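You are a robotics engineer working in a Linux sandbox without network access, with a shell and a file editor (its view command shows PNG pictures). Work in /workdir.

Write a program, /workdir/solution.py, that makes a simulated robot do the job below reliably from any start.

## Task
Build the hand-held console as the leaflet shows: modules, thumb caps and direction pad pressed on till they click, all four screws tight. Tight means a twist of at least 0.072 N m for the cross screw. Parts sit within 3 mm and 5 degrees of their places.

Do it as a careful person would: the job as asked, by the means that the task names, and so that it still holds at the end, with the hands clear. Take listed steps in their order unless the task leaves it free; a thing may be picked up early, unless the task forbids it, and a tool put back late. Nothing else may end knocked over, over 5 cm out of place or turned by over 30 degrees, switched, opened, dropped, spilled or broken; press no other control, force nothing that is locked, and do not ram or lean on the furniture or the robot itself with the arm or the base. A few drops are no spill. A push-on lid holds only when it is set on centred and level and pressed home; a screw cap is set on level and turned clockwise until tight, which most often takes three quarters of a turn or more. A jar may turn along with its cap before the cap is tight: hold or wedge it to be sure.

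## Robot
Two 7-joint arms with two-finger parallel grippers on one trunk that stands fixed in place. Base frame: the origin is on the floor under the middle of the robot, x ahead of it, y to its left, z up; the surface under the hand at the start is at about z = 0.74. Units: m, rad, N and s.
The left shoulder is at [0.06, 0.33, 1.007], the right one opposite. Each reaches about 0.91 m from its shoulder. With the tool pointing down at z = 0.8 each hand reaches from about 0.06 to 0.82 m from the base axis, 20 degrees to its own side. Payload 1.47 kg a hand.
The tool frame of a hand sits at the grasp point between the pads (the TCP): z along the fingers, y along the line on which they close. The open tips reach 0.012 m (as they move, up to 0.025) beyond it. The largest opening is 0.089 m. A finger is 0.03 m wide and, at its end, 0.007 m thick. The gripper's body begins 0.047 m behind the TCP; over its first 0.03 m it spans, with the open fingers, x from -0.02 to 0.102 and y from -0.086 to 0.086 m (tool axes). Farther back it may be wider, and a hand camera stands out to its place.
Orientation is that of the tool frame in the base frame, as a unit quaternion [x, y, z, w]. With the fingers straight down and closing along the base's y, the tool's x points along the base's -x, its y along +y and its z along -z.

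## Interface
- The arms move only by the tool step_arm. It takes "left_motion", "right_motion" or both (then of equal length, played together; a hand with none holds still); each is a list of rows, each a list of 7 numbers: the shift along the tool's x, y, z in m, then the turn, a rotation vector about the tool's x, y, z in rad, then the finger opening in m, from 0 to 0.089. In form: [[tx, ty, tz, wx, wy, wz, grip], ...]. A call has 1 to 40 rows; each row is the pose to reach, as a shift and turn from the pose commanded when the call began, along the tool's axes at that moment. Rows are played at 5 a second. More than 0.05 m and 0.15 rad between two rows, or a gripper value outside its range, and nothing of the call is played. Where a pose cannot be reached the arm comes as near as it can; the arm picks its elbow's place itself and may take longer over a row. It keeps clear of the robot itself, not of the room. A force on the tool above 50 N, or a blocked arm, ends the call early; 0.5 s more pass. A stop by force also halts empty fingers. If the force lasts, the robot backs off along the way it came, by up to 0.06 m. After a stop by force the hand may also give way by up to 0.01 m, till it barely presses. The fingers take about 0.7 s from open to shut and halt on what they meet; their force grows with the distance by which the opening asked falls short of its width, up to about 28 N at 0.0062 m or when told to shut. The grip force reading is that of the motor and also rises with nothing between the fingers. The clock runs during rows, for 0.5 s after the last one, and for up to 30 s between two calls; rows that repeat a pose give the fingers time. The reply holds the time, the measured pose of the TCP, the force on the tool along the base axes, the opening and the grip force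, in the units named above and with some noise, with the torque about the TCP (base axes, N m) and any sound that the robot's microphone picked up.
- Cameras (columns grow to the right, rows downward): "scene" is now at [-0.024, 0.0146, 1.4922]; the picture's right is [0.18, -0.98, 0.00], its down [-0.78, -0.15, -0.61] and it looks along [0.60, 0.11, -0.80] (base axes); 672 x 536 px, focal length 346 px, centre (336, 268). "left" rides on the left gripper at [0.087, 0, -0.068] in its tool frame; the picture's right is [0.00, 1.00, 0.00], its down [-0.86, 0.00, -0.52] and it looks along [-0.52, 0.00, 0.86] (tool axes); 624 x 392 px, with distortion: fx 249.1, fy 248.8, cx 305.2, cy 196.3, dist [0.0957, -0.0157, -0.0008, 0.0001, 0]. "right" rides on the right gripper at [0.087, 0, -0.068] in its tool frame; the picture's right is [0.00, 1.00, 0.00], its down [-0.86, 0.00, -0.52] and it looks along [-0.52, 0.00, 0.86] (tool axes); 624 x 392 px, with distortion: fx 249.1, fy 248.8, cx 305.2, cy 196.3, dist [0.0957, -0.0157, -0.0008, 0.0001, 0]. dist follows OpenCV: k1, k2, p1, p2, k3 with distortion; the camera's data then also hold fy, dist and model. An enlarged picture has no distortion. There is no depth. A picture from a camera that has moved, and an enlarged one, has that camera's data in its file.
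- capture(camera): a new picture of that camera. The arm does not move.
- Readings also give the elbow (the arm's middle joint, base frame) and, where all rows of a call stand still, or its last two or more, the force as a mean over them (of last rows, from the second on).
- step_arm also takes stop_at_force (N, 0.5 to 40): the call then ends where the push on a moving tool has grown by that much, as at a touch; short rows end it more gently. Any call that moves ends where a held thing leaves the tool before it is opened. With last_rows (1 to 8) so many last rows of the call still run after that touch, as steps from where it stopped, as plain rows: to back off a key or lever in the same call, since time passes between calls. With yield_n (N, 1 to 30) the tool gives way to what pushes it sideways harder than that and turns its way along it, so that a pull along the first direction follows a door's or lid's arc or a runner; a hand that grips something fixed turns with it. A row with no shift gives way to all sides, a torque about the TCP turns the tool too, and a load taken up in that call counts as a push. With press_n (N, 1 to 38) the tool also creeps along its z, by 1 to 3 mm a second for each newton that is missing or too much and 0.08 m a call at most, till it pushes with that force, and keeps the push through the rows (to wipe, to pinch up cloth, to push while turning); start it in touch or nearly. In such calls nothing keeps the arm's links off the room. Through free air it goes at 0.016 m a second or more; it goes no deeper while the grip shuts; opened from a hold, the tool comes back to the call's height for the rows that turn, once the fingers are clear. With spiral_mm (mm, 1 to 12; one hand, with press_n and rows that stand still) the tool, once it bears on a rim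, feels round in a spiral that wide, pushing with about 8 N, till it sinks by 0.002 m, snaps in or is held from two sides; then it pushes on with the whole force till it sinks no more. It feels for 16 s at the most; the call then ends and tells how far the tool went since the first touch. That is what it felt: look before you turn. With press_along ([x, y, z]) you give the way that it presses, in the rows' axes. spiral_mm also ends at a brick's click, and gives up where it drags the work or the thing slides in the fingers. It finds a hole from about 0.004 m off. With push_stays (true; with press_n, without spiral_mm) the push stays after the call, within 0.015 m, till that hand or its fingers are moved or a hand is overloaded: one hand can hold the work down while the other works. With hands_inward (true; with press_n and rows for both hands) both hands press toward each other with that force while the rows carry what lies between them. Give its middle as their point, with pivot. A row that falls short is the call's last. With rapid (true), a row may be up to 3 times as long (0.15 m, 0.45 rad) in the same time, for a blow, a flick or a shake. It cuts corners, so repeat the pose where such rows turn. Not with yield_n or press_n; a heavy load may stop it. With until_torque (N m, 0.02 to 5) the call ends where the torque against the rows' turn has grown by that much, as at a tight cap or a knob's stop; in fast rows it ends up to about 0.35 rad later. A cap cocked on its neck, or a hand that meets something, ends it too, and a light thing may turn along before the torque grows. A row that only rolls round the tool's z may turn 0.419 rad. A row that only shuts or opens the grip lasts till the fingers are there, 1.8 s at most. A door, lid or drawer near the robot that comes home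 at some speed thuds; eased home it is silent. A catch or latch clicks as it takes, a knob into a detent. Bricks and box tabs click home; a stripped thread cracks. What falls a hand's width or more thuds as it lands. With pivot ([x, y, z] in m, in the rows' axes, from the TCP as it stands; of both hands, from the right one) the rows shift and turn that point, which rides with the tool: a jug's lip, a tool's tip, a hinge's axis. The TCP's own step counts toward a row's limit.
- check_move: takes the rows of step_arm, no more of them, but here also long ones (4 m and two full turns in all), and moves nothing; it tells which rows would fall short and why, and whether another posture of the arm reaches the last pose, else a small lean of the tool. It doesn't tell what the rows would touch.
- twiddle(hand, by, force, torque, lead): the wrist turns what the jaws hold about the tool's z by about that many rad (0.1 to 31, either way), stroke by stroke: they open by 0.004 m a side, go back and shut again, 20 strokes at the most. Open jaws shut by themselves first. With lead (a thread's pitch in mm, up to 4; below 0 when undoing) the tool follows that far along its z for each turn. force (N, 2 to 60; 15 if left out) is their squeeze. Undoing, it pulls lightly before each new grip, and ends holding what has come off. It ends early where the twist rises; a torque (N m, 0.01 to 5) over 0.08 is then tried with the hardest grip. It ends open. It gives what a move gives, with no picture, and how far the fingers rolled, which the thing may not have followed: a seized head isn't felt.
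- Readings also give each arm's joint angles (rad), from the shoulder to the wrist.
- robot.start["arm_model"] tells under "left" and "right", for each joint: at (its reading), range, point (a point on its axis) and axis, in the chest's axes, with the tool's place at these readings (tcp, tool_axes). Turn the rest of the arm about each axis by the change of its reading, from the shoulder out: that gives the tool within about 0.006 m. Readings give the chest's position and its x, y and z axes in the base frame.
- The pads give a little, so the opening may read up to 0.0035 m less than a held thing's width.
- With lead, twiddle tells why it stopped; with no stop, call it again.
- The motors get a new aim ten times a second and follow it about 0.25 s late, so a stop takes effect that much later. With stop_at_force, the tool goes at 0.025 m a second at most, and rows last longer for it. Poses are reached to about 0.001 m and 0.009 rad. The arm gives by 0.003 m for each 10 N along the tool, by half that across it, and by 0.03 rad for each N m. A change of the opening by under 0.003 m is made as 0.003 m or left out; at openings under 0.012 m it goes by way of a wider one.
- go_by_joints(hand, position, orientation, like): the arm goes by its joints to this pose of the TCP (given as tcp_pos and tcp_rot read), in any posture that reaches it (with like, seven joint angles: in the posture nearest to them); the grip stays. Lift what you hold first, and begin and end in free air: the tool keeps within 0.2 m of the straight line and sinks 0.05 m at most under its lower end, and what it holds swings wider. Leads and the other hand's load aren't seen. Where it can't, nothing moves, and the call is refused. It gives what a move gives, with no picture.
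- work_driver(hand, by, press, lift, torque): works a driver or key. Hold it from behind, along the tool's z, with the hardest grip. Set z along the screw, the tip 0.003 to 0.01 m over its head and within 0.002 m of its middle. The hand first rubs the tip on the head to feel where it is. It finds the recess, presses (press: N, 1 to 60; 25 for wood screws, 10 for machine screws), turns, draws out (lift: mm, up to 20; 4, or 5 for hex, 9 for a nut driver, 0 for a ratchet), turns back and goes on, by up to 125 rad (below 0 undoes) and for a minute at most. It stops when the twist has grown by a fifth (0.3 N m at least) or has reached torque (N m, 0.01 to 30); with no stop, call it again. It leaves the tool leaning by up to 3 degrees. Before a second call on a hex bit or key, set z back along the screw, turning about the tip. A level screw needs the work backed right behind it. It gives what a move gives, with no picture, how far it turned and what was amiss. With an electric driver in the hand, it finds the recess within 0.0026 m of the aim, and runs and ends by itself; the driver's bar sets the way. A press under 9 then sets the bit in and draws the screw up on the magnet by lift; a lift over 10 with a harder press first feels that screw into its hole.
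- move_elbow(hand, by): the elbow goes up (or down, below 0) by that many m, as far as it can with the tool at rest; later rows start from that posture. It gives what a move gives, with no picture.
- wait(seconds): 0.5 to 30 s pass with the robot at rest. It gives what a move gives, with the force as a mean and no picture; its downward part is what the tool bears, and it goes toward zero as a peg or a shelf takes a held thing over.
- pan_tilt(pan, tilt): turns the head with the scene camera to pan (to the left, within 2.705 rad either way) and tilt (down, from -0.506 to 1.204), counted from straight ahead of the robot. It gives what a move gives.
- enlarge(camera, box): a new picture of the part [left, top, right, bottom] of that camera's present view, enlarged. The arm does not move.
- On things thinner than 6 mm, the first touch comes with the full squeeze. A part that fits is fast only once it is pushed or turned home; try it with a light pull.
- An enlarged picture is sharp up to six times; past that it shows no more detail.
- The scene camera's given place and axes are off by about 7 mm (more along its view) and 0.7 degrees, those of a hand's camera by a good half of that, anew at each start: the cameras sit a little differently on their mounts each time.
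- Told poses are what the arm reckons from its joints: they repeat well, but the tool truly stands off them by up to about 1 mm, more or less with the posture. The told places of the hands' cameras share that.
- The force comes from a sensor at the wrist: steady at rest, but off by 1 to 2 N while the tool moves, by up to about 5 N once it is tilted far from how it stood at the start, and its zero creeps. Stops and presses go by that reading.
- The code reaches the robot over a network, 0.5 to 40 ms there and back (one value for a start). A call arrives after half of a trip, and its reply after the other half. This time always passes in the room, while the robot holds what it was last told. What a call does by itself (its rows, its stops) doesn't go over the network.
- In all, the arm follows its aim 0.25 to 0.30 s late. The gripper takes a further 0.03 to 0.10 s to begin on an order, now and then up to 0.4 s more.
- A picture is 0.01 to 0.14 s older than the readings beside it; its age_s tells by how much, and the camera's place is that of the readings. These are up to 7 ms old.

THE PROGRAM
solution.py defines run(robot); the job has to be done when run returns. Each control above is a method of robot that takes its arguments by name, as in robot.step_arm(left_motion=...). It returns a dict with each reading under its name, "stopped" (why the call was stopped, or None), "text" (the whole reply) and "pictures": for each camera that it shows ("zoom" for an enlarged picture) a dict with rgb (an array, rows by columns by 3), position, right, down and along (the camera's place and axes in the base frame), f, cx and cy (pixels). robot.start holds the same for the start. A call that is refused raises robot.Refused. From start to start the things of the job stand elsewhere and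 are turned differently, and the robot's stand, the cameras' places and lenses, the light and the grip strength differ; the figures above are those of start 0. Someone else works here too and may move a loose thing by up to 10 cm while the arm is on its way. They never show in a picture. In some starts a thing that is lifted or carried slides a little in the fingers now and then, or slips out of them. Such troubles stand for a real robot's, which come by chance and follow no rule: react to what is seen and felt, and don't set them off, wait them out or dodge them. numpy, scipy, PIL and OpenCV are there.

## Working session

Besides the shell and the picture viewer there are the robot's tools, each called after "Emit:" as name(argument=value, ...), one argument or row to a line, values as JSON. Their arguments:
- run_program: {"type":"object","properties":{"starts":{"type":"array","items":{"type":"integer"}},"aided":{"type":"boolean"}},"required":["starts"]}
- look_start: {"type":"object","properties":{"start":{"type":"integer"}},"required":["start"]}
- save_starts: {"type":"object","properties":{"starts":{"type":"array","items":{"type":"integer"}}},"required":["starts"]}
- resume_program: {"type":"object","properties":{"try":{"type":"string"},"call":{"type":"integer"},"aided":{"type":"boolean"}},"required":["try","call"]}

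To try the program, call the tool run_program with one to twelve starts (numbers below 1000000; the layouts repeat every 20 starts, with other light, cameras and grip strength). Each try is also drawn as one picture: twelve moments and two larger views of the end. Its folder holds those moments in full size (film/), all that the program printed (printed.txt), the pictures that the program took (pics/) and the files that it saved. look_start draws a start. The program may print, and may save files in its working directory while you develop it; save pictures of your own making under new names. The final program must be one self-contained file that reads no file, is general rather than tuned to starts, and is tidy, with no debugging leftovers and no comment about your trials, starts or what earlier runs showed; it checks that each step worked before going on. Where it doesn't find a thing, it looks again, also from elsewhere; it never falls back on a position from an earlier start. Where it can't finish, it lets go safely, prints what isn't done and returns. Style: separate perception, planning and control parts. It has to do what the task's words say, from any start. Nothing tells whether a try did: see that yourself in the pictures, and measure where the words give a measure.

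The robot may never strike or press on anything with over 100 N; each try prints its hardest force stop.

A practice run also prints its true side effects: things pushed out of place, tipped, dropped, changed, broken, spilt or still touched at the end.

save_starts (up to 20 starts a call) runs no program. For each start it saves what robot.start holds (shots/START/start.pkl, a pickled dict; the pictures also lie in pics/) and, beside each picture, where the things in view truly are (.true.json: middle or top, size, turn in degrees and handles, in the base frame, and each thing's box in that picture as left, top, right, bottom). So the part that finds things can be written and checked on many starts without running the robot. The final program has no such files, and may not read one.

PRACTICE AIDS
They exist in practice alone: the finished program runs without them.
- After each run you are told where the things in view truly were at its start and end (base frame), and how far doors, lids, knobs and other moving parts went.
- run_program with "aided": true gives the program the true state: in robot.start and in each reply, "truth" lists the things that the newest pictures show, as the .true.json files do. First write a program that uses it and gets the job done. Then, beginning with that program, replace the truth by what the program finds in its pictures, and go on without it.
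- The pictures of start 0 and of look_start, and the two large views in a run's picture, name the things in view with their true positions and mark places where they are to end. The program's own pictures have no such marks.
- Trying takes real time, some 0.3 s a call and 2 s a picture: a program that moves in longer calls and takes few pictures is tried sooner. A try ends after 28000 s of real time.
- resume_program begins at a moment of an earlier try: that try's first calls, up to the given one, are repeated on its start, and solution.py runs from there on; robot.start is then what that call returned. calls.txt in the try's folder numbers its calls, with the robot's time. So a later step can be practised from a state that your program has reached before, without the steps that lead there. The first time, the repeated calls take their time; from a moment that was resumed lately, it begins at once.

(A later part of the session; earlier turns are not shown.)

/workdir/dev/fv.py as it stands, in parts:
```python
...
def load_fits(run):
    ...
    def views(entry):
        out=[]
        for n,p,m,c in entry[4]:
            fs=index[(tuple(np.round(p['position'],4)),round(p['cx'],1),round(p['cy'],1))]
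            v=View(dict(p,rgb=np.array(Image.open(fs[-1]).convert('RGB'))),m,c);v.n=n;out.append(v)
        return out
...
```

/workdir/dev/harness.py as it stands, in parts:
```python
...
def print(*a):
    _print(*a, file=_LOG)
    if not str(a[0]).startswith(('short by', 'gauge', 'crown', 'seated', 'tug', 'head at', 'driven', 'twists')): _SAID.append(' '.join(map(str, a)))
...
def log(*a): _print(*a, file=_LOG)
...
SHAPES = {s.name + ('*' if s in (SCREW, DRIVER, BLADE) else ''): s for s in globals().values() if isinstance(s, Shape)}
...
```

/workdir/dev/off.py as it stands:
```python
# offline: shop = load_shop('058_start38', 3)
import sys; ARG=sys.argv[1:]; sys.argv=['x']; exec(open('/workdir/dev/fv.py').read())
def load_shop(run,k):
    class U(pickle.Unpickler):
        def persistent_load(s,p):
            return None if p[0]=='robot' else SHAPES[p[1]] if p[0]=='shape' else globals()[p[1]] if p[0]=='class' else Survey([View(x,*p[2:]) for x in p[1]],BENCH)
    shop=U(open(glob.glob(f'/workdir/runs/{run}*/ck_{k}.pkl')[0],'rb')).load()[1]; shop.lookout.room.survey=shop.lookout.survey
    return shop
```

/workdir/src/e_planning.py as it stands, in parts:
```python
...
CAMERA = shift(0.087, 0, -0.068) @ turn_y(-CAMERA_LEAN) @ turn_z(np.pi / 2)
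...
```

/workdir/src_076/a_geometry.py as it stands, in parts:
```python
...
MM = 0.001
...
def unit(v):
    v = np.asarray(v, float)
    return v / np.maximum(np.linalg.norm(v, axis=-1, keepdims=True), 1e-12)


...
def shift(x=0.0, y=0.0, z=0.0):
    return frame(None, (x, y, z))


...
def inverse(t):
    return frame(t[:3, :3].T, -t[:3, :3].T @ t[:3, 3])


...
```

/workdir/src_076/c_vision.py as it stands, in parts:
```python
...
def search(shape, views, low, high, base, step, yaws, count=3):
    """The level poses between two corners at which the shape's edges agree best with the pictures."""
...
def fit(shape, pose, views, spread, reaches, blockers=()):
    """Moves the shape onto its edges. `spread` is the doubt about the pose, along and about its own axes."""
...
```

View /workdir/pics/m.png

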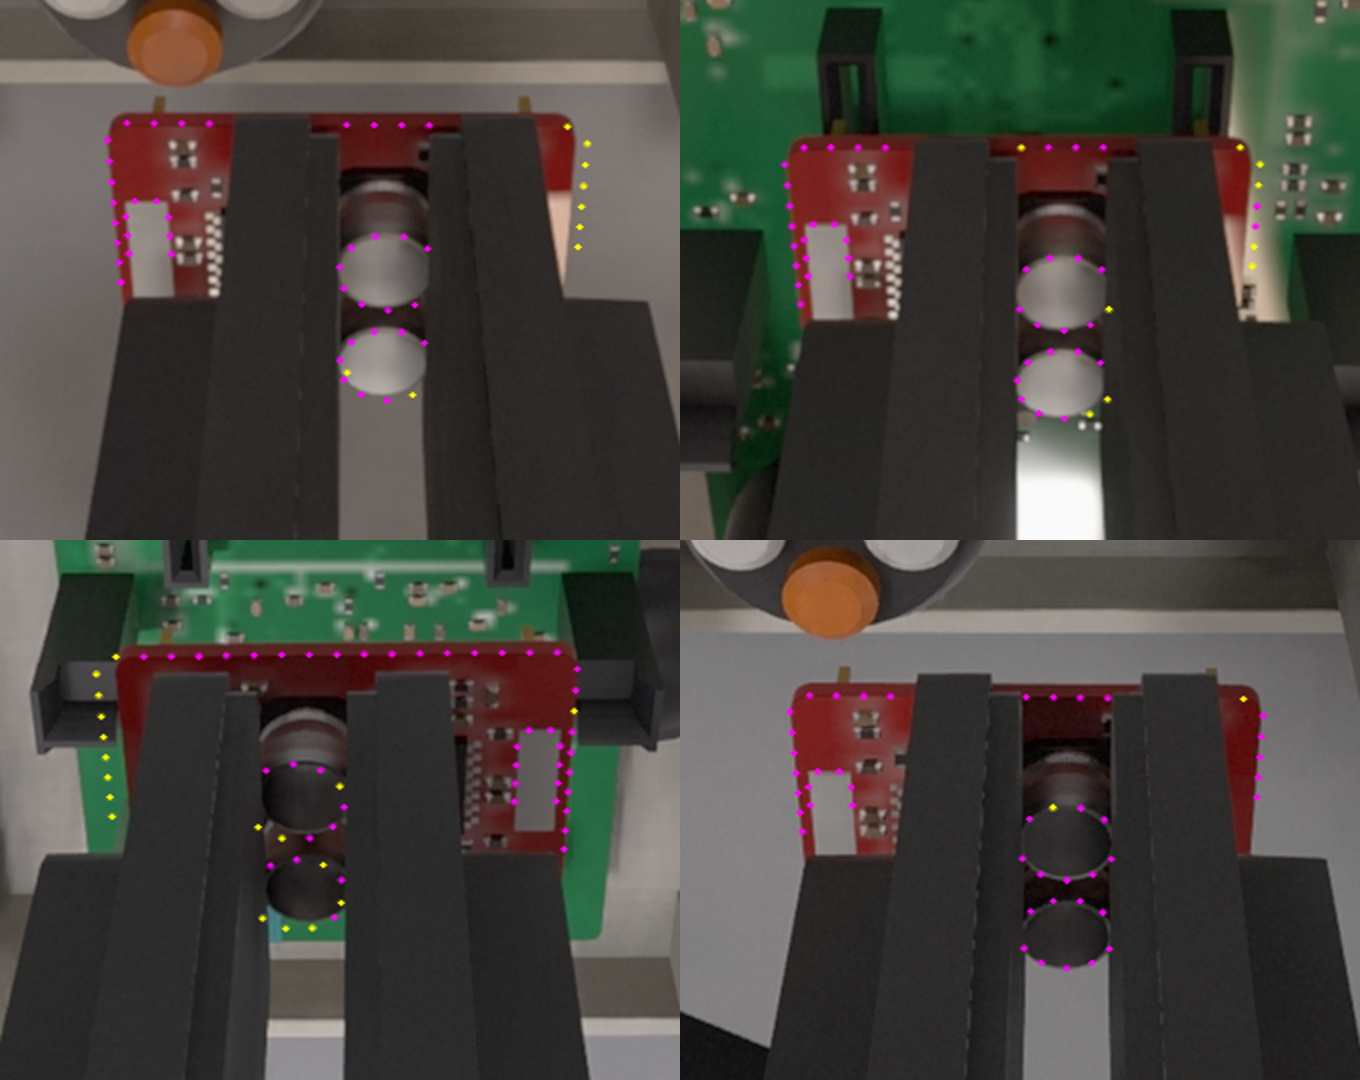

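```bash
cd /workdir && cat dev/harness.py | head -120; grep -n "^def fit" -A48 src/c_vision.py
```

```text
# ---------------- dev harness
import sys, glob, pickle, time, traceback, os, re
np.set_printoptions(precision=2, suppress=True, linewidth=220)
_LOG = open('log.txt', 'w', buffering=1)
_print = print
def print(*a):
    _print(*a, file=_LOG)
    if not str(a[0]).startswith(('short by', 'gauge', 'crown', 'seated', 'tug', 'head at', 'driven', 'twists')): _SAID.append(' '.join(map(str, a)))
_SAID = []
def log(*a): _print(*a, file=_LOG)
def fmt(X): return '(%.1f %.1f %.1f yaw %.1f tilt %.1f)' % (*(X[:3, 3] * 1e3), np.degrees(yaw_of(X)), np.degrees(tilt_of(X)))
SHAPES = {s.name + ('*' if s in (SCREW, DRIVER, BLADE) else ''): s for s in globals().values() if isinstance(s, Shape)}
class Spy:
    def __init__(s, r, n=0): s.r = r; s.n = n; s.start = r.start; s.Refused = r.Refused; s.t = time.time(); s.truth = {}; s.pics = 0
    def __getattr__(s, name):
        f = getattr(s.r, name)
        def call(**k):
            t = time.time()
            try: o = f(**k)
            except s.Refused as e: log('  REFUSED', name, e); s.n += COUNT_REFUSED; raise
            s.n += 1
            for x in o.get('truth', []) or []: s.truth.setdefault(x['name'], []).append(x)
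            if name in ('enlarge', 'capture'):
                for p in o['pictures'].values(): p['n'] = s.n
                return o
            side = k.get('hand') or ('left' if 'left_motion' in k else 'right')
            rows = k.get(side + '_motion'); rest = {a: b for a, b in k.items() if not a.endswith('motion') and a not in ('hand', 'position', 'orientation', 'like')}
            extra = ' | '.join(l for l in o['text'].split('\n') if l.strip() and not re.match(r'(time|left_|right_|chest|head pan|truth|left joints allow|right joints allow)', l))
            R = Rotation.from_quat(o[side + '_tcp_rot']).as_matrix()
            log('  #%d t%.0f r%.1f %s %s' % (s.n, o['time'], time.time() - t, name[:4], side[0]), '%dx%s' % (len(rows), np.array(rows[-1]) * 1e3) if rows else np.array(o[side + '_joint angles']), rest or '',
                'p', np.array(o[side + '_tcp_pos']) * 1e3, 'F', np.array(o[side + '_force']), 'M', np.array(o[side + '_moment']) * 1e3, 'w%.1f g%.0f' % (o[side + '_grip_width'] * 1e3, o[side + '_grasp_force']), extra[:400], 'STOP:' + o['stopped'] if o.get('stopped') else '')
            return o
        return call
COUNT_REFUSED = 1
_view = View.__init__
def _vinit(s, picture, *a, **k): _view(s, picture, *a, **k); s.n = picture.get('n', 0); s.picture = picture
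View.__init__ = _vinit
_FITS = []
_T0 = time.time()
def _show(x): return x.name if isinstance(x, Shape) else x.side if isinstance(x, Hand) else x.shape.name if isinstance(x, (Step, Found)) else fmt(x) if getattr(x, 'shape', 0) == (4, 4) else ('way %.2f %s' % (x.cost, x.hand.side if x.hand else '') + (' w%.0f gcost %.2f %s' % (x.grip.width * 1e3, x.grip.cost, 'odd tilt %.0f rest %.0f' % (np.degrees(np.pi - tilt_of(x.start @ x.grip.tool)), np.degrees(tilt_of(x.grip.rest))) if isinstance(x.grip, OddGrip) else '') if x.grip else '') + (' to ' + fmt(x.goal) if x.goal is not None else '')) if isinstance(x, Way) else ''
def _wrap(C, name):
    f = getattr(C, name)
    def g(s, *a, **k):
        if C is not Planner: log('>', name, *map(_show, a), '[%.0fs]' % (time.time() - _T0))
        r = f(s, *a, **k)
        if C is Planner and getattr(a[1], 'clutter', 0) is not None: log('>', name, _show(r))
        return r
    setattr(C, name, g)
for _C in (Workshop, Lookout, Handler, Fitter, Fastener):
    for _n in [n for n in vars(_C) if n[0] != '_' and n not in ('use', 'snaps', 'clicked', 'photograph_seat', 'holder', 'tip_height', 'persist', 'tasks', 'fitting', 'driver_back', 'work_through', 'hover_over') and not n.startswith('sight') and callable(getattr(_C, n))]: _wrap(_C, _n)
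_wrap(Planner, 'to_seat'); _wrap(Planner, 'to_relay')
_depth = [0]
def _spyfit(name):
    f = globals()[name]
    def g(shape, *a, **k):
        _depth[0] += 1
        try: r = f(shape, *a, **k)
        finally: _depth[0] -= 1
        if _depth[0] == 0:
            views = sum(a[0], []) if name == 'recognise_tumbled' else next(x for x in a if isinstance(x, list) and x and isinstance(x[0], View))
            rating, res = (r[0] if r else (0, None)) if isinstance(r, list) else r if isinstance(r, tuple) else (-1, r)
            if res is not None and len(views[0].covers):
                log('   ', name, shape.name, [v.n for v in views], fmt(res.pose), 'q%.2f s%.0f' % (res.quality, res.support), 'rating %.2f' % rating if rating >= 0 else '',
                    'moved', untwist(inverse(a[1]) @ res.pose @ inverse(a[0])) * 1e3 if name == 'held_fit' else untwist(inverse(a[0]) @ res.pose) * 1e3 if getattr(a[0], 'shape', 0) == (4, 4) else '')
                if len(views[0].covers): _FITS.append((name, [n for n, x in SHAPES.items() if x is shape][0], res.pose, a[0] if getattr(a[0], 'shape', 0) == (4, 4) else None, [(v.n, {k: x for k, x in v.picture.items() if k != 'rgb'}, v.mount, v.covers) for v in views]))
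        return r
    globals()[name] = g
for _n in ('fit', 'settle_fit', 'track', 'best_turn', 'recognise', 'held_fit', 'seated_fit', 'recognise_tumbled'): _spyfit(_n)
_bf = blade_fit
def blade_fit(pose, views, doubt, swinging):
    _depth[0] += 1
    try: r = _bf(pose, views, doubt, swinging)
    finally: _depth[0] -= 1
    log('    blade_fit', [v.n for v in views], 'q%.2f c%.2f' % (r.quality, tip_contrast(r.pose, views)), 'tip moved', apply(inverse(pose) @ r.pose, (0, 0, DRIVER_TIP)) * 1e3 + [0, 0, 103.3])
    _FITS.append(('blade', 'blade*', r.pose, pose, [(v.n, {k: x for k, x in v.picture.items() if k != 'rgb'}, v.mount, v.covers) for v in views]))
    return r
_cm = camera_mount
def camera_mount(s):
    r = _cm(s); log('    mount', untwist(r[0]) * 1e3, fmt(r[1]), np.array(r[2]) * 1e3); return r
_hm = head_mount
def head_mount(l):
    r = _hm(l); log('    head', untwist(r) * 1e3, len(l)); return r
class _P(pickle.Pickler):
    def persistent_id(s, o):
        if isinstance(o, Spy): return ('robot',)
        if isinstance(o, Shape): return ('shape', [n for n, x in SHAPES.items() if x is o][0])
        if isinstance(o, Survey): return ('survey', [v.picture for v in o.views], o.views[0].mount)
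        if isinstance(o, type) and o.__name__ in globals() and globals()[o.__name__] is o and o.__module__ == Workshop.__module__: return ('class', o.__name__)
def checkpoint(shop, tag):
    with open('ck_%s.pkl' % tag, 'wb') as f: _P(f).dump((shop.robot.n, shop))
    log('CHECKPOINT', tag, 'call', shop.robot.n)
def restore(robot, path):
    spy = Spy(robot)
    class U(pickle.Unpickler):
        def persistent_load(s, p):
            return spy if p[0] == 'robot' else SHAPES[p[1]] if p[0] == 'shape' else globals()[p[1]] if p[0] == 'class' else Survey([View(x, *p[2:]) for x in p[1]], BENCH)
    spy.n, shop = U(open(path, 'rb')).load()
    return shop
def resume(robot, path, n=None):
    shop = restore(robot, glob.glob('/workdir/runs/' + path)[0])
    if n: shop.robot.n = n
    if not hasattr(shop, 'handler'):
        shop.handler = Handler(shop.planner, shop.lookout)
        shop.fitter = Fitter(shop.console, shop.planner, shop.lookout, shop.handler)
        shop.fastener = Fastener(shop.hands, shop.console, shop.planner, shop.lookout, shop.handler)
    if not hasattr(shop.lookout, 'landmarks'): shop.lookout.landmarks = []; shop.lookout.room.half_width = 0.225
    for h in shop.hands:
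        if not hasattr(h.arm, 'barred'): a = h.arm; a.barred = []; a.posts = np.array([a.shoulder, a.shoulder * [1, -1, 1], a.shoulder * [-1, 0, 1]])[:, :2]
    if not hasattr(shop.lookout, 'once_free'): shop.lookout.once_free = 0.0; shop.lookout.room.survey = shop.lookout.survey
    if not hasattr(shop.fitter, 'snaps_before'): shop.fitter.snaps_before = {}; shop.fastener.begun = set()
    if 'left_tcp_pos' in robot.start:
        for h in shop.hands: h.note(robot.start); h.centre, h.moves = h.reading, 1
    return shop
def go(shop, first=0, last=99):
    tasks = shop.tasks(); persist = Workshop.persist
    def logged(s, action, arguments):
        k = next((k for k, t in enumerate(tasks) if t[1] == action and t[2] == arguments), None)
        if k is not None: log('TASK', k, tasks[k][0])
271:def fit(shape, pose, views, spread, reaches, blockers=()):
272-    """Moves the shape onto its edges. `spread` is the doubt about the pose, along and about its own axes."""
273-    def matches(within):
274-        return map(np.concatenate, zip(*(edge_matches(shape, pose, view, within, blockers) for view in views)))
275-    start, stiffness = pose, 1 / np.array(spread, float) ** 2
276-    pixel = min(np.linalg.norm(view.eye - pose[:3, 3]) / view.focal for view in views)
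277-    for reach in reaches:
278-        points, slopes, misses, weights, clear = matches(reach)
279-        slopes, arms = slopes @ pose[:3, :3], apply(inverse(pose), points)
280-        jacobian = np.c_[slopes, np.cross(arms, slopes)]
281-        scale = max(reach / 3, 0.6 * pixel)
282-        gone, change = untwist(inverse(start) @ pose), np.zeros(6)
283-        for _ in range(6):
284-            robust = weights * clear / (1 + ((misses - jacobian @ change) / scale) ** 2) / (2 * scale) ** 2
285-            normal = (jacobian.T * robust) @ jacobian + np.diag(stiffness)
286-            change = np.linalg.solve(normal, (jacobian.T * robust) @ misses - stiffness * gone)
287-        pose = pose @ twist(change)
288-    tolerance = max(0.3 * MM, 1.0 * pixel)
289-    _, slopes, misses, weights, clear = matches(1.5 * tolerance)
290-    agreeing = weights * clear * (np.abs(misses) < tolerance)
291-    facing = (unit(slopes[:, :2]) @ [np.cos(COMPASS), np.sin(COMPASS)]) ** 6
292-    return Fit(pose, np.linalg.inv(normal), agreeing.sum() / max(weights.sum(), FEWEST_EDGES), agreeing.sum(),
293-               (agreeing @ facing / (weights @ facing + 1)).min())
294-
295-
296-def camera_mount(sightings):
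297-    """How a hand's camera truly sits against its told place, from fits of one still part seen from many sides.
298-
299-    A sighting is the told camera frame, the mount assumed so far and the fit. Returns the mount, the part's
300-    pose and how far each sighting is left from it.
301-    """
302-    told = [sighting[0] for sighting in sightings]
303-    seen = [inverse(camera @ mount) @ result.pose for camera, mount, result in sightings]
304-    posture = np.diag([0.3 * MM] * 3 + [0.0015] * 3) ** 2
305-    weights = [np.linalg.cholesky(np.linalg.inv(result.covariance + posture)).T for _, _, result in sightings]
306-    start = sightings[0][2].pose
307-
308-    def gaps(unknown):
309-        part = start @ twist(unknown[6:])
310-        return [untwist(inverse(camera @ twist(unknown[:6]) @ local) @ part) for camera, local in zip(told, seen)]
311-
312-    def misses(unknown):
313-        scaled = [weight @ gap for weight, gap in zip(weights, gaps(unknown))]
314-        return np.concatenate([*scaled, unknown[:6] / ([0.005] * 3 + [0.008] * 3)])
315-
316-    unknown = least_squares(misses, np.zeros(12), x_scale=0.001, loss="soft_l1").x
317-    return twist(unknown[:6]), start @ twist(unknown[6:]), [np.linalg.norm(gap[:3]) for gap in gaps(unknown)]
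318-
319-
```

```bash
cd /workdir && cat > /tmp/t2.py <<'E'
exec(open('/workdir/dev/off.py').read())
import time
names=ARG[0].split(',')
for run in sorted(glob.glob('/workdir/runs/07[136]_start1*')):
    run=os.path.basename(run); F,views=load_fits(run); out=[]
    for e in F:
        if e[0]!='held_fit' or e[1].split()[0] not in names: continue
        sh=SHAPES[e[1]]; V=views(e); tool=V[0].told@inverse(CAMERA)
        r0=fit(sh,e[2],V,[1e-5]*6,[0.3*MM])
        sight=unit(e[2][:3,3]-V[0].eye)
        spread=[0.002,0.002,0.002,0.03,0.03,1e-4 if sh.period==0 else 0.05]
        rs=[fit(sh,shift(*sight*d*MM)@e[2],V,spread,[r*MM for r in (1.5,0.8,0.5,0.3)]) for d in (0,2.5,5)]
        r=max(rs,key=lambda r:r.quality)
        d=tool[:3,:3].T@(r.pose-e[2])[:3,3]*1e3
        out.append('%s %.2f>%.2f x%+.1f z%+.1f'%(e[1][:3],r0.quality,r.quality,d[0],d[2])+(' <<' if r.quality>r0.quality+.08 else ''))
    print(run[-3:],' | '.join(out),flush=True)
E
time python3 /tmp/t2.py amplifier,processor
```

```text
100 amp 0.82>0.92 x-1.2 z+1.3 << | amp 0.92>0.94 x-0.7 z+0.6 | pro 0.98>0.98 x-0.1 z+0.1 | pro 0.96>0.95 x-0.0 z+0.0
101 amp 0.81>0.90 x-1.3 z+1.3 << | amp 0.92>0.94 x-0.7 z+0.7 | pro 1.00>1.00 x+0.0 z-0.0 | pro 1.00>1.00 x-0.0 z+0.0
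102 amp 0.77>0.87 x-1.6 z+1.7 << | amp 0.79>0.92 x-1.6 z+1.6 << | pro 0.99>0.98 x+0.1 z-0.1 | pro 1.00>1.00 x+0.1 z-0.1
103 amp 0.96>0.96 x-0.4 z+0.4 | amp 0.94>0.96 x-0.3 z+0.3 | pro 1.00>1.00 x+0.1 z-0.1 | pro 0.98>0.98 x+0.1 z-0.1
104 amp 0.92>0.93 x-0.2 z+0.3 | amp 0.94>0.96 x-0.0 z+0.1 | pro 0.98>0.98 x+0.3 z-0.3 | pro 1.00>1.00 x+0.1 z-0.1
105 amp 0.73>0.91 x-3.2 z+4.1 << | amp 0.76>0.93 x-3.0 z+3.6 << | pro 0.95>0.96 x-0.1 z+0.1 | pro 0.97>0.97 x-0.0 z+0.0
106 amp 0.90>0.90 x-0.4 z+0.4 | amp 0.90>0.90 x-0.0 z-0.0 | pro 0.85>0.83 x+0.2 z-0.2 | pro 0.98>0.98 x+0.1 z-0.1
107 amp 0.98>0.96 x-0.2 z+0.2 | amp 1.00>1.00 x-0.1 z+0.1 | pro 0.95>0.96 x-0.2 z+0.2 | pro 0.85>0.83 x+0.4 z+0.3
108 amp 0.98>0.98 x-0.3 z+0.3 | amp 0.98>1.00 x-0.2 z+0.2 | pro 0.96>0.98 x+0.0 z-0.0 | pro 0.92>0.92 x+0.1 z-0.1
109 amp 0.93>0.94 x-0.3 z+0.3 | amp 0.95>0.96 x-0.2 z+0.2 | pro 0.98>0.98 x+0.2 z-0.2 | pro 1.00>1.00 x+0.0 z-0.0
110 amp 0.91>0.91 x-0.7 z+0.7 | amp 0.95>0.94 x-0.3 z+0.3 | pro 0.84>0.87 x+1.7 z-1.7 | pro 0.99>0.98 x+0.1 z-0.1
111 amp 0.83>0.90 x-1.0 z+1.0 | amp 0.96>0.96 x-0.4 z+0.4 | pro 0.99>0.98 x+0.0 z-0.0 | pro 1.00>1.00 x+0.0 z-0.0
112 amp 0.87>0.90 x-0.9 z+1.0 | amp 0.90>0.90 x-0.4 z+0.5 | pro 0.94>0.95 x+0.1 z-0.1 | pro 0.98>0.98 x+0.1 z-0.1
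113 amp 0.93>0.92 x+0.1 z-0.1 | amp 0.86>0.96 x-1.4 z+1.4 << | amp 0.96>0.96 x-0.9 z+0.8 | pro 0.84>0.85 x+0.0 z-0.0 | pro 0.83>0.83 x-0.1 z+0.1
114 amp 0.92>0.92 x-0.2 z+0.2 | amp 0.94>0.94 x-0.0 z-0.0 | pro 0.92>0.93 x-0.2 z+0.2 | pro 0.95>0.95 x-0.0 z+0.0
115 amp 0.87>0.90 x-0.5 z+0.6 | amp 0.93>0.92 x-0.4 z+0.4 | pro 0.94>0.96 x-0.1 z+0.1 | pro 1.00>1.00 x+0.0 z-0.0
116 amp 0.96>0.95 x-0.5 z+0.6 | amp 0.95>0.95 x-0.2 z+0.1 | pro 0.96>0.96 x+0.2 z-0.2 | pro 0.96>0.96 x+0.0 z-0.0
117 amp 0.84>0.84 x-1.7 z+1.7 | amp 0.89>0.91 x-0.5 z+0.5 | amp 0.94>0.94 x-0.1 z+0.1 | pro 1.00>1.00 x+0.3 z-0.3 | pro 0.92>0.93 x+0.0 z-0.0
118 amp 0.77>0.93 x-1.0 z+1.1 << | amp 0.93>0.96 x-0.7 z+0.7 | pro 0.98>0.98 x-0.1 z+0.1 | pro 0.98>0.98 x+0.0 z-0.0
119 amp 0.94>0.93 x-0.4 z+0.5 | amp 0.94>0.98 x-0.2 z+0.3 | pro 0.97>0.99 x-0.0 z+0.0 | pro 0.93>0.94 x+0.1 z-0.1
120 amp 0.92>0.92 x-0.8 z+0.8 | amp 0.90>0.90 x-0.3 z+0.3 | pro 0.97>0.97 x+0.1 z-0.0 | pro 0.95>0.94 x+0.1 z-0.0
121 amp 0.90>0.90 x-0.7 z+0.7 | amp 0.85>0.85 x-0.6 z+0.5 | pro 0.99>0.99 x+0.0 z-0.0 | pro 0.99>0.99 x+0.0 z-0.0
122 amp 0.90>0.91 x-0.6 z+0.6 | amp 0.95>0.96 x-0.4 z+0.3 | pro 1.00>1.00 x+0.0 z-0.0 | pro 1.00>1.00 x+0.0 z-0.0
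123 amp 0.91>0.93 x-0.8 z+0.7 | amp 0.96>0.96 x-0.4 z+0.4 | pro 1.00>1.00 x-0.1 z+0.2 | pro 0.96>0.96 x+0.0 z-0.0
124 amp 0.92>0.94 x-0.8 z+0.8 | amp 0.92>0.94 x-0.4 z+0.4 | pro 0.96>0.97 x+0.1 z-0.1 | pro 1.00>1.00 x+0.0 z-0.0
125 amp 0.96>0.91 x-0.6 z+0.6 | amp 0.93>0.93 x-0.3 z+0.3 | pro 0.92>0.93 x-0.1 z+0.1 | pro 0.98>0.98 x+0.1 z-0.0 | pro 0.94>0.94 x+0.1 z-0.1 | pro 0.98>0.97 x-0.0 z-0.0
126 amp 0.91>0.91 x-0.6 z+0.7 | amp 0.96>0.98 x-0.4 z+0.4 | pro 0.98>0.98 x+0.2 z-0.2 | pro 0.96>0.95 x+0.0 z-0.0
127 amp 0.98>0.98 x-0.6 z+0.5 | amp 0.97>1.00 x-0.5 z+0.4 | pro 0.96>0.96 x-0.0 z+0.0 | pro 0.88>0.86 x+0.2 z+0.5
128 amp 0.81>0.92 x-1.3 z+1.4 << | amp 0.86>0.90 x-0.6 z+0.7 | pro 0.86>0.88 x+0.1 z-0.1 | pro 0.93>0.93 x+0.1 z-0.1
129 amp 0.88>0.94 x-0.5 z+0.4 | amp 0.98>0.98 x-0.3 z+0.3 | pro 0.98>0.99 x+0.3 z-0.3 | pro 1.00>1.00 x+0.1 z-0.1
130 amp 0.84>0.92 x-1.3 z+1.3 | amp 0.92>0.92 x-0.3 z+0.3 | pro 0.96>0.98 x-0.1 z+0.1 | pro 1.00>1.00 x-0.0 z+0.0
131 amp 0.86>0.84 x-0.1 z+0.1 | amp 0.93>0.95 x-0.4 z+0.3 | pro 0.88>0.87 x+0.6 z-0.6 | pro 0.87>0.87 x+0.1 z-0.1
132 amp 0.90>0.90 x+0.0 z-0.1 | amp 0.88>0.90 x+0.6 z-0.5 | pro 1.00>1.00 x+0.0 z-0.0 | pro 0.99>0.99 x-0.0 z+0.0
133 amp 0.79>0.95 x-1.9 z+2.4 << | amp 0.84>0.97 x-1.7 z+1.9 << | amp 0.89>0.93 x-0.6 z+0.2 | amp 0.82>0.81 x-0.3 z+0.3 | amp 0.92>0.92 x-0.1 z+0.1 | amp 0.87>0.87 x-0.0 z+0.0 | amp 0.81>0.91 x-0.9 z+1.0 << | amp 0.81>0.94 x-0.9 z+0.9 << | amp 0.77>0.93 x-1.3 z+1.3 << | amp 0.74>0.93 x-0.8 z+0.8 << | amp 0.93>0.93 x-0.6 z+0.7 | amp 0.86>0.93 x-0.4 z+0.5 | amp 0.85>0.86 x+0.0 z-0.0 | amp 0.74>0.94 x-1.3 z+1.4 << | amp 0.76>0.91 x-1.2 z+1.2 << | amp 0.80>0.91 x-0.8 z+0.9 << | amp 0.84>0.91 x-0.7 z+0.8
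134 amp 0.91>0.89 x+0.0 z+0.2 | amp 0.94>0.93 x+0.1 z-0.1 | pro 0.87>0.94 x+1.0 z-0.9 | pro 0.87>0.81 x+0.7 z+0.0
135 amp 0.95>0.95 x-0.4 z+0.4 | amp 0.93>0.91 x-0.2 z+0.2 | pro 0.96>0.98 x+0.1 z-0.1 | pro 1.00>1.00 x+0.0 z-0.0
real	0m12.858s
user	0m8.338s
sys	0m1.117s
```

```bash
cd /workdir && cat > /tmp/t3.py <<'E'
import re,glob
for run in sorted(glob.glob('/workdir/runs/07[136]_start1*')):
    L=open(run+'/log.txt').read().split('\n'); out=[]
    for name in ('amplifier','processor'):
        i=next((i for i,l in enumerate(L) if l.startswith('> lower') and name in l),None)
        if i is None: continue
        z=float(re.search(r'\(\S+ \S+ (\S+) yaw',L[i]).group(1))
        j=next(j for j in range(i,i+9) if "'stop_at_force': 3.0" in L[j])
        p=float(re.search(r' p \[([^\]]*)\]',L[j]).group(1).split()[2])
        sb=[l[9:] for l in L[i:i+40] if l.startswith('short by')][0]
        k=next(k for k in range(i,i+80) if 'snap' in L[k]) if any('snap' in l for l in L[i:i+80]) else None
        ps=float(re.search(r' p \[([^\]]*)\]',L[k]).group(1).split()[2]) if k else 0
        out.append('%s touch %.1f snap %.1f sb %s'%(name[:3],p-z,ps-z,sb))
    print(run[-3:],' | '.join(out))
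E
python3 /tmp/t3.py; python3 /tmp/t2.py direction,thumb 2>&1 | cut -c1-200 | head -40
```

```text
100 amp touch 8.0 snap 1.5 sb 0.24 | pro touch 5.7 snap -0.1 sb 5.46
101 amp touch 8.1 snap 1.6 sb 0.36 | pro touch 7.0 snap 1.2 sb -0.2
102 amp touch 7.2 snap 0.9 sb 0.9 | pro touch 7.4 snap 1.3 sb 0.5
103 amp touch 7.4 snap 1.4 sb 6.32 | pro touch 7.1 snap 1.8 sb 6.59
104 amp touch 8.0 snap 0.8 sb 5.06 | pro touch 7.7 snap 1.5 sb 5.49
105 amp touch 10.2 snap -0.7 sb 5.28 | pro touch 6.9 snap 1.4 sb 5.39
106 amp touch 7.4 snap 0.8 sb 0.07 | pro touch 7.2 snap 0.9 sb 0.38
107 amp touch 7.3 snap 1.1 sb 3.79 | pro touch 5.8 snap 0.2 sb -0.13
108 amp touch 7.8 snap 0.7 sb 5.29 | pro touch 6.9 snap 1.0 sb 0.25
109 amp touch 7.5 snap 1.2 sb 0.39 | pro touch 6.7 snap 0.8 sb -0.22
110 amp touch 8.0 snap 1.5 sb -0.26 | pro touch 7.1 snap 0.9 sb -0.05
111 amp touch 7.6 snap 1.1 sb 0.4 | pro touch 7.2 snap 1.3 sb 0.44
112 amp touch 7.7 snap 1.5 sb 5.32 | pro touch 5.7 snap 0.6 sb 5.28
113 amp touch 7.0 snap -0.5 sb 5.25 | pro touch 5.3 snap -0.3 sb 0.05
114 amp touch 7.3 snap 1.7 sb 5.35 | pro touch 6.2 snap 0.4 sb 5.75
115 amp touch 7.5 snap 1.2 sb 0.07 | pro touch 5.6 snap 0.3 sb 4.16
116 amp touch 7.3 snap 0.7 sb -0.23 | pro touch 6.7 snap 1.0 sb -0.4
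117 amp touch 7.9 snap 1.6 sb 4.01 | pro touch 7.4 snap 1.7 sb 4.82
118 amp touch 8.0 snap 1.1 sb 0.25 | pro touch 6.7 snap 1.0 sb 0.1
119 amp touch 7.1 snap 1.0 sb 4.31 | pro touch 7.1 snap 1.2 sb 0.07
120 amp touch 7.7 snap 1.3 sb 0.12 | pro touch 6.0 snap 0.7 sb 5.0
121 amp touch 7.4 snap 1.1 sb 0.12 | pro touch 7.0 snap 1.4 sb 0.32
122 amp touch 7.3 snap 0.6 sb 2.65 | pro touch 7.3 snap 1.9 sb 5.42
123 amp touch 7.6 snap 0.7 sb 5.59 | pro touch 6.9 snap 1.9 sb 5.34
124 amp touch 7.6 snap 1.1 sb -0.33 | pro touch 7.3 snap 1.3 sb 0.44
125 amp touch 7.2 snap 1.0 sb -0.25 | pro touch 6.4 snap 0.1 sb 5.49
126 amp touch 7.5 snap 0.3 sb 4.53 | pro touch 6.1 snap 0.1 sb -0.05
127 amp touch 6.3 snap -0.3 sb 0.07 | pro touch 5.7 snap 0.4 sb 0.74
128 amp touch 7.2 snap 0.8 sb 0.91 | pro touch 6.9 snap 1.2 sb 0.28
129 amp touch 7.0 snap 0.8 sb -0.3 | pro touch 6.9 snap 1.0 sb 0.27
130 amp touch 7.8 snap 1.5 sb 0.13 | pro touch 7.3 snap 1.1 sb 0.17
131 amp touch 7.3 snap 0.0 sb 4.33 | pro touch 6.6 snap 1.2 sb 0.25
132 amp touch 7.5 snap 1.3 sb 2.89 | pro touch 8.3 snap 2.1 sb 2.74
133 amp touch 9.1 snap -788.1 sb 5.17
134 amp touch 6.7 snap 0.6 sb 4.41 | pro touch 5.6 snap 0.2 sb 0.42
135 amp touch 7.1 snap 0.7 sb -0.06 | pro touch 6.0 snap -0.1 sb 0.23
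100 dir 0.98>0.98 x+0.8 z-0.7 | dir 0.93>0.95 x+0.9 z-0.7 | thu 0.79>0.79 x+0.3 z-0.3 | thu 0.83>0.81 x-0.8 z+0.6 | thu 0.87>0.86 x-0.6 z+0.5 | thu 0.74>0.78 x-0.3 z+0.3
101 dir 0.98>0.98 x+0.5 z-0.5 | dir 0.98>0.98 x-0.8 z+0.7 | thu 0.94>0.97 x+0.5 z-0.4 | thu 0.88>0.79 x-1.2 z+0.9 | thu 0.80>0.78 x-1.8 z+1.4 | thu 0.88>0.86 x-0.2 z+0.1
102 dir 1.00>1.00 x+0.8 z-0.8 | dir 0.95>1.00 x+0.6 z-0.5 | thu 0.87>0.96 x-0.8 z+0.6 << | thu 0.86>0.87 x-0.2 z+0.2 | thu 0.80>0.80 x-0.5 z+0.5 | thu 0.74>0.74 x-0.2 z+0.1
103 dir 0.98>0.98 x-1.3 z+1.2 | dir 0.95>0.98 x-0.6 z+0.5 | thu 0.77>0.77 x-0.0 z+0.0 | thu 0.78>0.77 x-0.7 z+0.5 | thu 0.78>0.80 x-1.3 z+1.1 | thu 0.73>0.76 x-0.5 z+0.4
104 dir 0.93>0.95 x-0.6 z+0.6 | dir 0.95>0.95 x+1.0 z-1.0 | thu 0.81>0.83 x-0.5 z+0.6 | thu 0.75>0.76 x+0.2 z-0.2 | thu 0.84>0.84 x-0.6 z+0.7 | thu 0.76>0.78 x+0.0 z-0.0
105 dir 0.98>0.91 x-0.1 z+0.1 | dir 0.89>0.91 x-1.3 z+1.2 | thu 0.91>0.91 x-0.3 z+0.2 | thu 0.82>0.85 x-0.0 z+0.0 | thu 0.81>0.81 x-0.3 z+0.3 | thu 0.78>0.78 x+0.1 z-0.1
106 dir 0.91>0.89 x-0.3 z+0.2 | dir 0.89>0.89 x-0.0 z+0.0 | thu 0.82>0.82 x-0.4 z+0.4 | thu 0.77>0.75 x-0.1 z+0.1 | thu 0.79>0.79 x+0.3 z-0.3 | thu 0.78>0.81 x+0.3 z-0.3
107 dir 0.93>0.93 x+1.0 z-0.8 | dir 0.95>0.95 x+0.6 z-0.5 | dir 0.97>0.99 x+0.6 z-0.5 | thu 0.87>0.87 x+0.3 z-0.3 | thu 0.77>0.74 x+0.2 z-0.2 | thu 0.89>0.92 x-0.5 z+0.4 | thu 0.90>0.90 x+0.2 z-0.2
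108 dir 0.88>0.93 x+0.7 z-0.6 | dir 0.88>0.90 x+0.6 z-0.5 | thu 0.85>0.85 x-2.0 z+1.8 | thu 0.81>0.84 x-0.1 z+0.0 | thu 0.92>0.92 x-0.3 z+0.3 | thu 0.84>0.87 x-0.8 z+0.6
109 dir 0.95>0.93 x+0.4 z-0.4 | dir 0.95>0.95 x+0.5 z-0.5 | thu 0.92>0.94 x+0.3 z-0.2 | thu 0.76>0.78 x+0.9 z-0.9 | thu 0.95>0.95 x-0.8 z+0.7 | thu 0.83>0.83 x+0.6 z-0.6
110 dir 0.98>0.98 x+0.4 z-0.4 | dir 0.95>1.00 x-1.5 z+1.3 | thu 0.84>0.84 x-0.1 z+0.1 | thu 0.88>0.88 x-0.1 z+0.1 | thu 0.82>0.84 x-0.2 z+0.2 | thu 0.87>0.87 x-0.0 z+0.0
111 dir 1.00>1.00 x+0.8 z-0.7 | dir 0.93>0.95 x-1.7 z+1.5 | thu 0.73>0.82 x-0.4 z+0.3 << | thu 0.84>0.89 x-0.4 z+0.3 | thu 0.86>0.82 x-0.3 z+0.5 | thu 0.79>0.89 x-0.7 z+0.6 <<
112 dir 0.82>0.83 x-1.7 z+1.5 | dir 0.93>0.93 x+0.3 z-0.3 | thu 0.86>0.84 x+0.0 z-0.0 | thu 0.84>0.84 x+0.2 z-0.2 | thu 0.88>0.83 x-0.4 z+0.4 | thu 0.86>0.88 x-0.4 z+0.3 | thu 0.82>0.84 x-0.7 z+0.6 | 
113 dir 0.95>0.98 x+0.5 z-0.4 | dir 0.88>0.96 x-2.7 z+2.3 | thu 0.78>0.78 x-0.7 z+0.6 | thu 0.81>0.78 x-0.1 z+0.1 | thu 0.82>0.82 x+0.1 z-0.1 | thu 0.84>0.87 x-1.3 z+1.1
114 dir 0.90>0.90 x-0.4 z+0.3 | dir 0.98>0.98 x+0.5 z-0.5 | thu 0.82>0.86 x-0.7 z+0.7 | thu 0.92>0.89 x-0.1 z+0.1 | thu 0.87>0.87 x+0.0 z-0.0 | thu 0.87>0.84 x+0.1 z-0.1
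115 dir 0.98>1.00 x+0.9 z-0.8 | dir 0.85>0.85 x-0.1 z+0.0 | thu 0.77>0.80 x-0.4 z+0.4 | thu 0.81>0.81 x-0.2 z+0.2 | thu 0.77>0.77 x-0.2 z+0.2 | thu 0.82>0.79 x+0.1 z-0.1
116 dir 0.90>0.90 x+0.8 z-0.8 | dir 0.95>0.95 x+0.5 z-0.5 | thu 0.87>0.87 x-0.3 z+0.3 | thu 0.83>0.85 x-0.4 z+0.3 | thu 0.81>0.81 x+0.0 z-0.0 | thu 0.79>0.74 x-0.0 z-0.0
117 dir 0.98>0.91 x-0.2 z+0.2 | dir 0.96>0.93 x+0.0 z-0.0 | thu 0.79>0.76 x-0.6 z+0.8 | thu 0.85>0.81 x+0.3 z-0.4 | thu 0.82>0.82 x+0.1 z-0.1 | thu 0.85>0.80 x+0.0 z-0.0
118 
119 dir 0.95>0.95 x+0.4 z-0.4 | dir 0.93>0.96 x-1.9 z+1.9 | thu 0.78>0.79 x+0.0 z-0.0 | thu 0.78>0.83 x+0.1 z-0.0 | thu 0.77>0.78 x+0.1 z-0.0 | thu 0.72>0.75 x+0.9 z-0.9
120 dir 1.00>1.00 x+0.8 z-0.7 | dir 0.93>0.94 x+0.3 z-0.3 | thu 0.77>0.76 x-1.5 z+1.4 | thu 0.84>0.85 x-0.4 z+0.3 | thu 0.89>0.86 x-0.6 z+0.5 | thu 0.70>0.70 x-3.0 z+2.6
121 dir 0.93>0.90 x+0.6 z-0.6 | dir 0.98>0.98 x+0.9 z-0.8 | thu 0.79>0.77 x+0.1 z-0.1 | thu 0.92>0.88 x-1.7 z+1.3 | thu 0.85>0.89 x-0.7 z+0.6 | thu 0.83>0.85 x-0.0 z+0.0
122 dir 0.95>0.98 x+0.8 z-0.7 | dir 0.94>0.97 x+0.2 z-0.2 | thu 0.85>0.86 x-0.8 z+0.6 | thu 0.77>0.77 x+0.0 z-0.0 | thu 0.92>0.97 x-0.9 z+0.7 | thu 0.76>0.70 x-0.1 z+0.0
123 dir 1.00>1.00 x+0.2 z-0.2 | dir 0.98>1.00 x-0.8 z+0.7 | thu 0.79>0.90 x-0.7 z+0.8 << | thu 0.85>0.89 x-0.3 z+0.3 | thu 0.77>0.82 x-1.6 z+1.6 | thu 0.81>0.84 x-1.8 z+1.6
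124 dir 0.90>0.88 x+0.4 z-0.4 | dir 0.95>1.00 x+0.9 z-0.8 | thu 1.00>1.00 x-0.0 z+0.0 | thu 0.93>0.95 x-0.3 z+0.2 | thu 0.78>0.84 x-0.7 z+0.7 | thu 0.84>0.84 x-0.2 z+0.2
125 dir 0.95>0.95 x-0.0 z+0.0 | dir 0.93>0.98 x-2.0 z+1.6 | thu 0.78>0.79 x-0.2 z+0.2 | thu 0.82>0.80 x+0.6 z-0.5 | thu 0.90>0.83 x+0.4 z-0.3 | thu 0.74>0.73 x+0.2 z-0.1 | thu 0.81>0.74 x+1.0 z-0.8 | 
126 dir 0.93>0.93 x+0.5 z-0.5 | dir 0.95>0.98 x-0.7 z+0.6 | thu 0.76>0.78 x-0.3 z+0.3 | thu 0.75>0.74 x+0.1 z-0.1 | thu 0.84>0.81 x+0.2 z-0.2 | thu 0.76>0.74 x+0.6 z-0.5
127 dir 0.85>0.83 x-0.2 z+0.2 | dir 0.93>0.93 x-1.4 z+1.2 | dir 0.85>0.91 x-2.3 z+1.9 | thu 0.83>0.83 x+0.0 z+0.0 | thu 0.72>0.72 x+0.1 z-0.1 | thu 0.77>0.79 x-1.1 z+0.9 | thu 0.73>0.75 x-2.8 z+2.1
128 dir 0.88>0.88 x+1.2 z-1.0 | dir 0.89>0.89 x-0.2 z+0.2 | thu 0.92>0.84 x-0.1 z+0.1 | thu 0.81>0.80 x-0.1 z+0.1 | thu 0.77>0.79 x-0.5 z+0.4 | thu 0.95>0.95 x-0.5 z+0.4
129 dir 0.98>0.98 x+0.4 z-0.3 | dir 0.95>0.98 x+0.7 z-0.6 | thu 0.89>0.86 x-0.1 z+0.2 | thu 0.81>0.81 x-0.3 z+0.3 | thu 0.77>0.77 x-0.3 z+0.3 | thu 0.78>0.75 x+0.2 z-0.2
130 dir 0.98>0.98 x+0.4 z-0.4 | dir 1.00>0.98 x+0.3 z-0.3 | thu 0.93>0.93 x+0.1 z-0.1 | thu 0.83>0.81 x+0.1 z-0.1 | thu 0.80>0.78 x-0.2 z+0.2 | thu 0.83>0.89 x-0.5 z+0.4
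131 dir 0.98>1.00 x+0.4 z-0.4 | dir 0.95>0.98 x-1.7 z+1.5 | thu 0.75>0.75 x+0.0 z-0.0 | thu 0.83>0.83 x+0.0 z-0.0 | thu 0.79>0.79 x-0.1 z+0.1 | thu 0.78>0.75 x-0.1 z+0.1
132 dir 0.92>0.91 x+0.0 z-0.0 | dir 0.93>1.00 x+0.5 z-0.5 | thu 0.85>0.84 x-0.3 z+0.3 | thu 0.72>0.71 x-0.6 z+0.5 | thu 0.89>0.92 x-0.5 z+0.5 | thu 0.86>0.89 x-0.2 z+0.2
133 
134 dir 0.89>0.87 x-0.7 z+0.7 | dir 0.93>0.93 x-0.2 z+0.2 | thu 0.81>0.79 x+0.1 z-0.3 | thu 0.90>0.96 x+0.5 z-0.4 | thu 0.83>0.81 x-0.4 z+0.5 | thu 0.87>0.87 x+0.1 z-0.1 | thu 0.91>0.91 x-0.7 z+0.7 | 
135 dir 1.00>1.00 x-0.2 z+0.2 | dir 0.86>0.88 x+0.6 z-0.5 | thu 0.75>0.75 x+0.4 z-0.4 | thu 0.73>0.76 x-2.2 z+1.8 | thu 0.79>0.79 x+0.3 z-0.3 | thu 0.92>0.92 x-0.1 z+0.1
```

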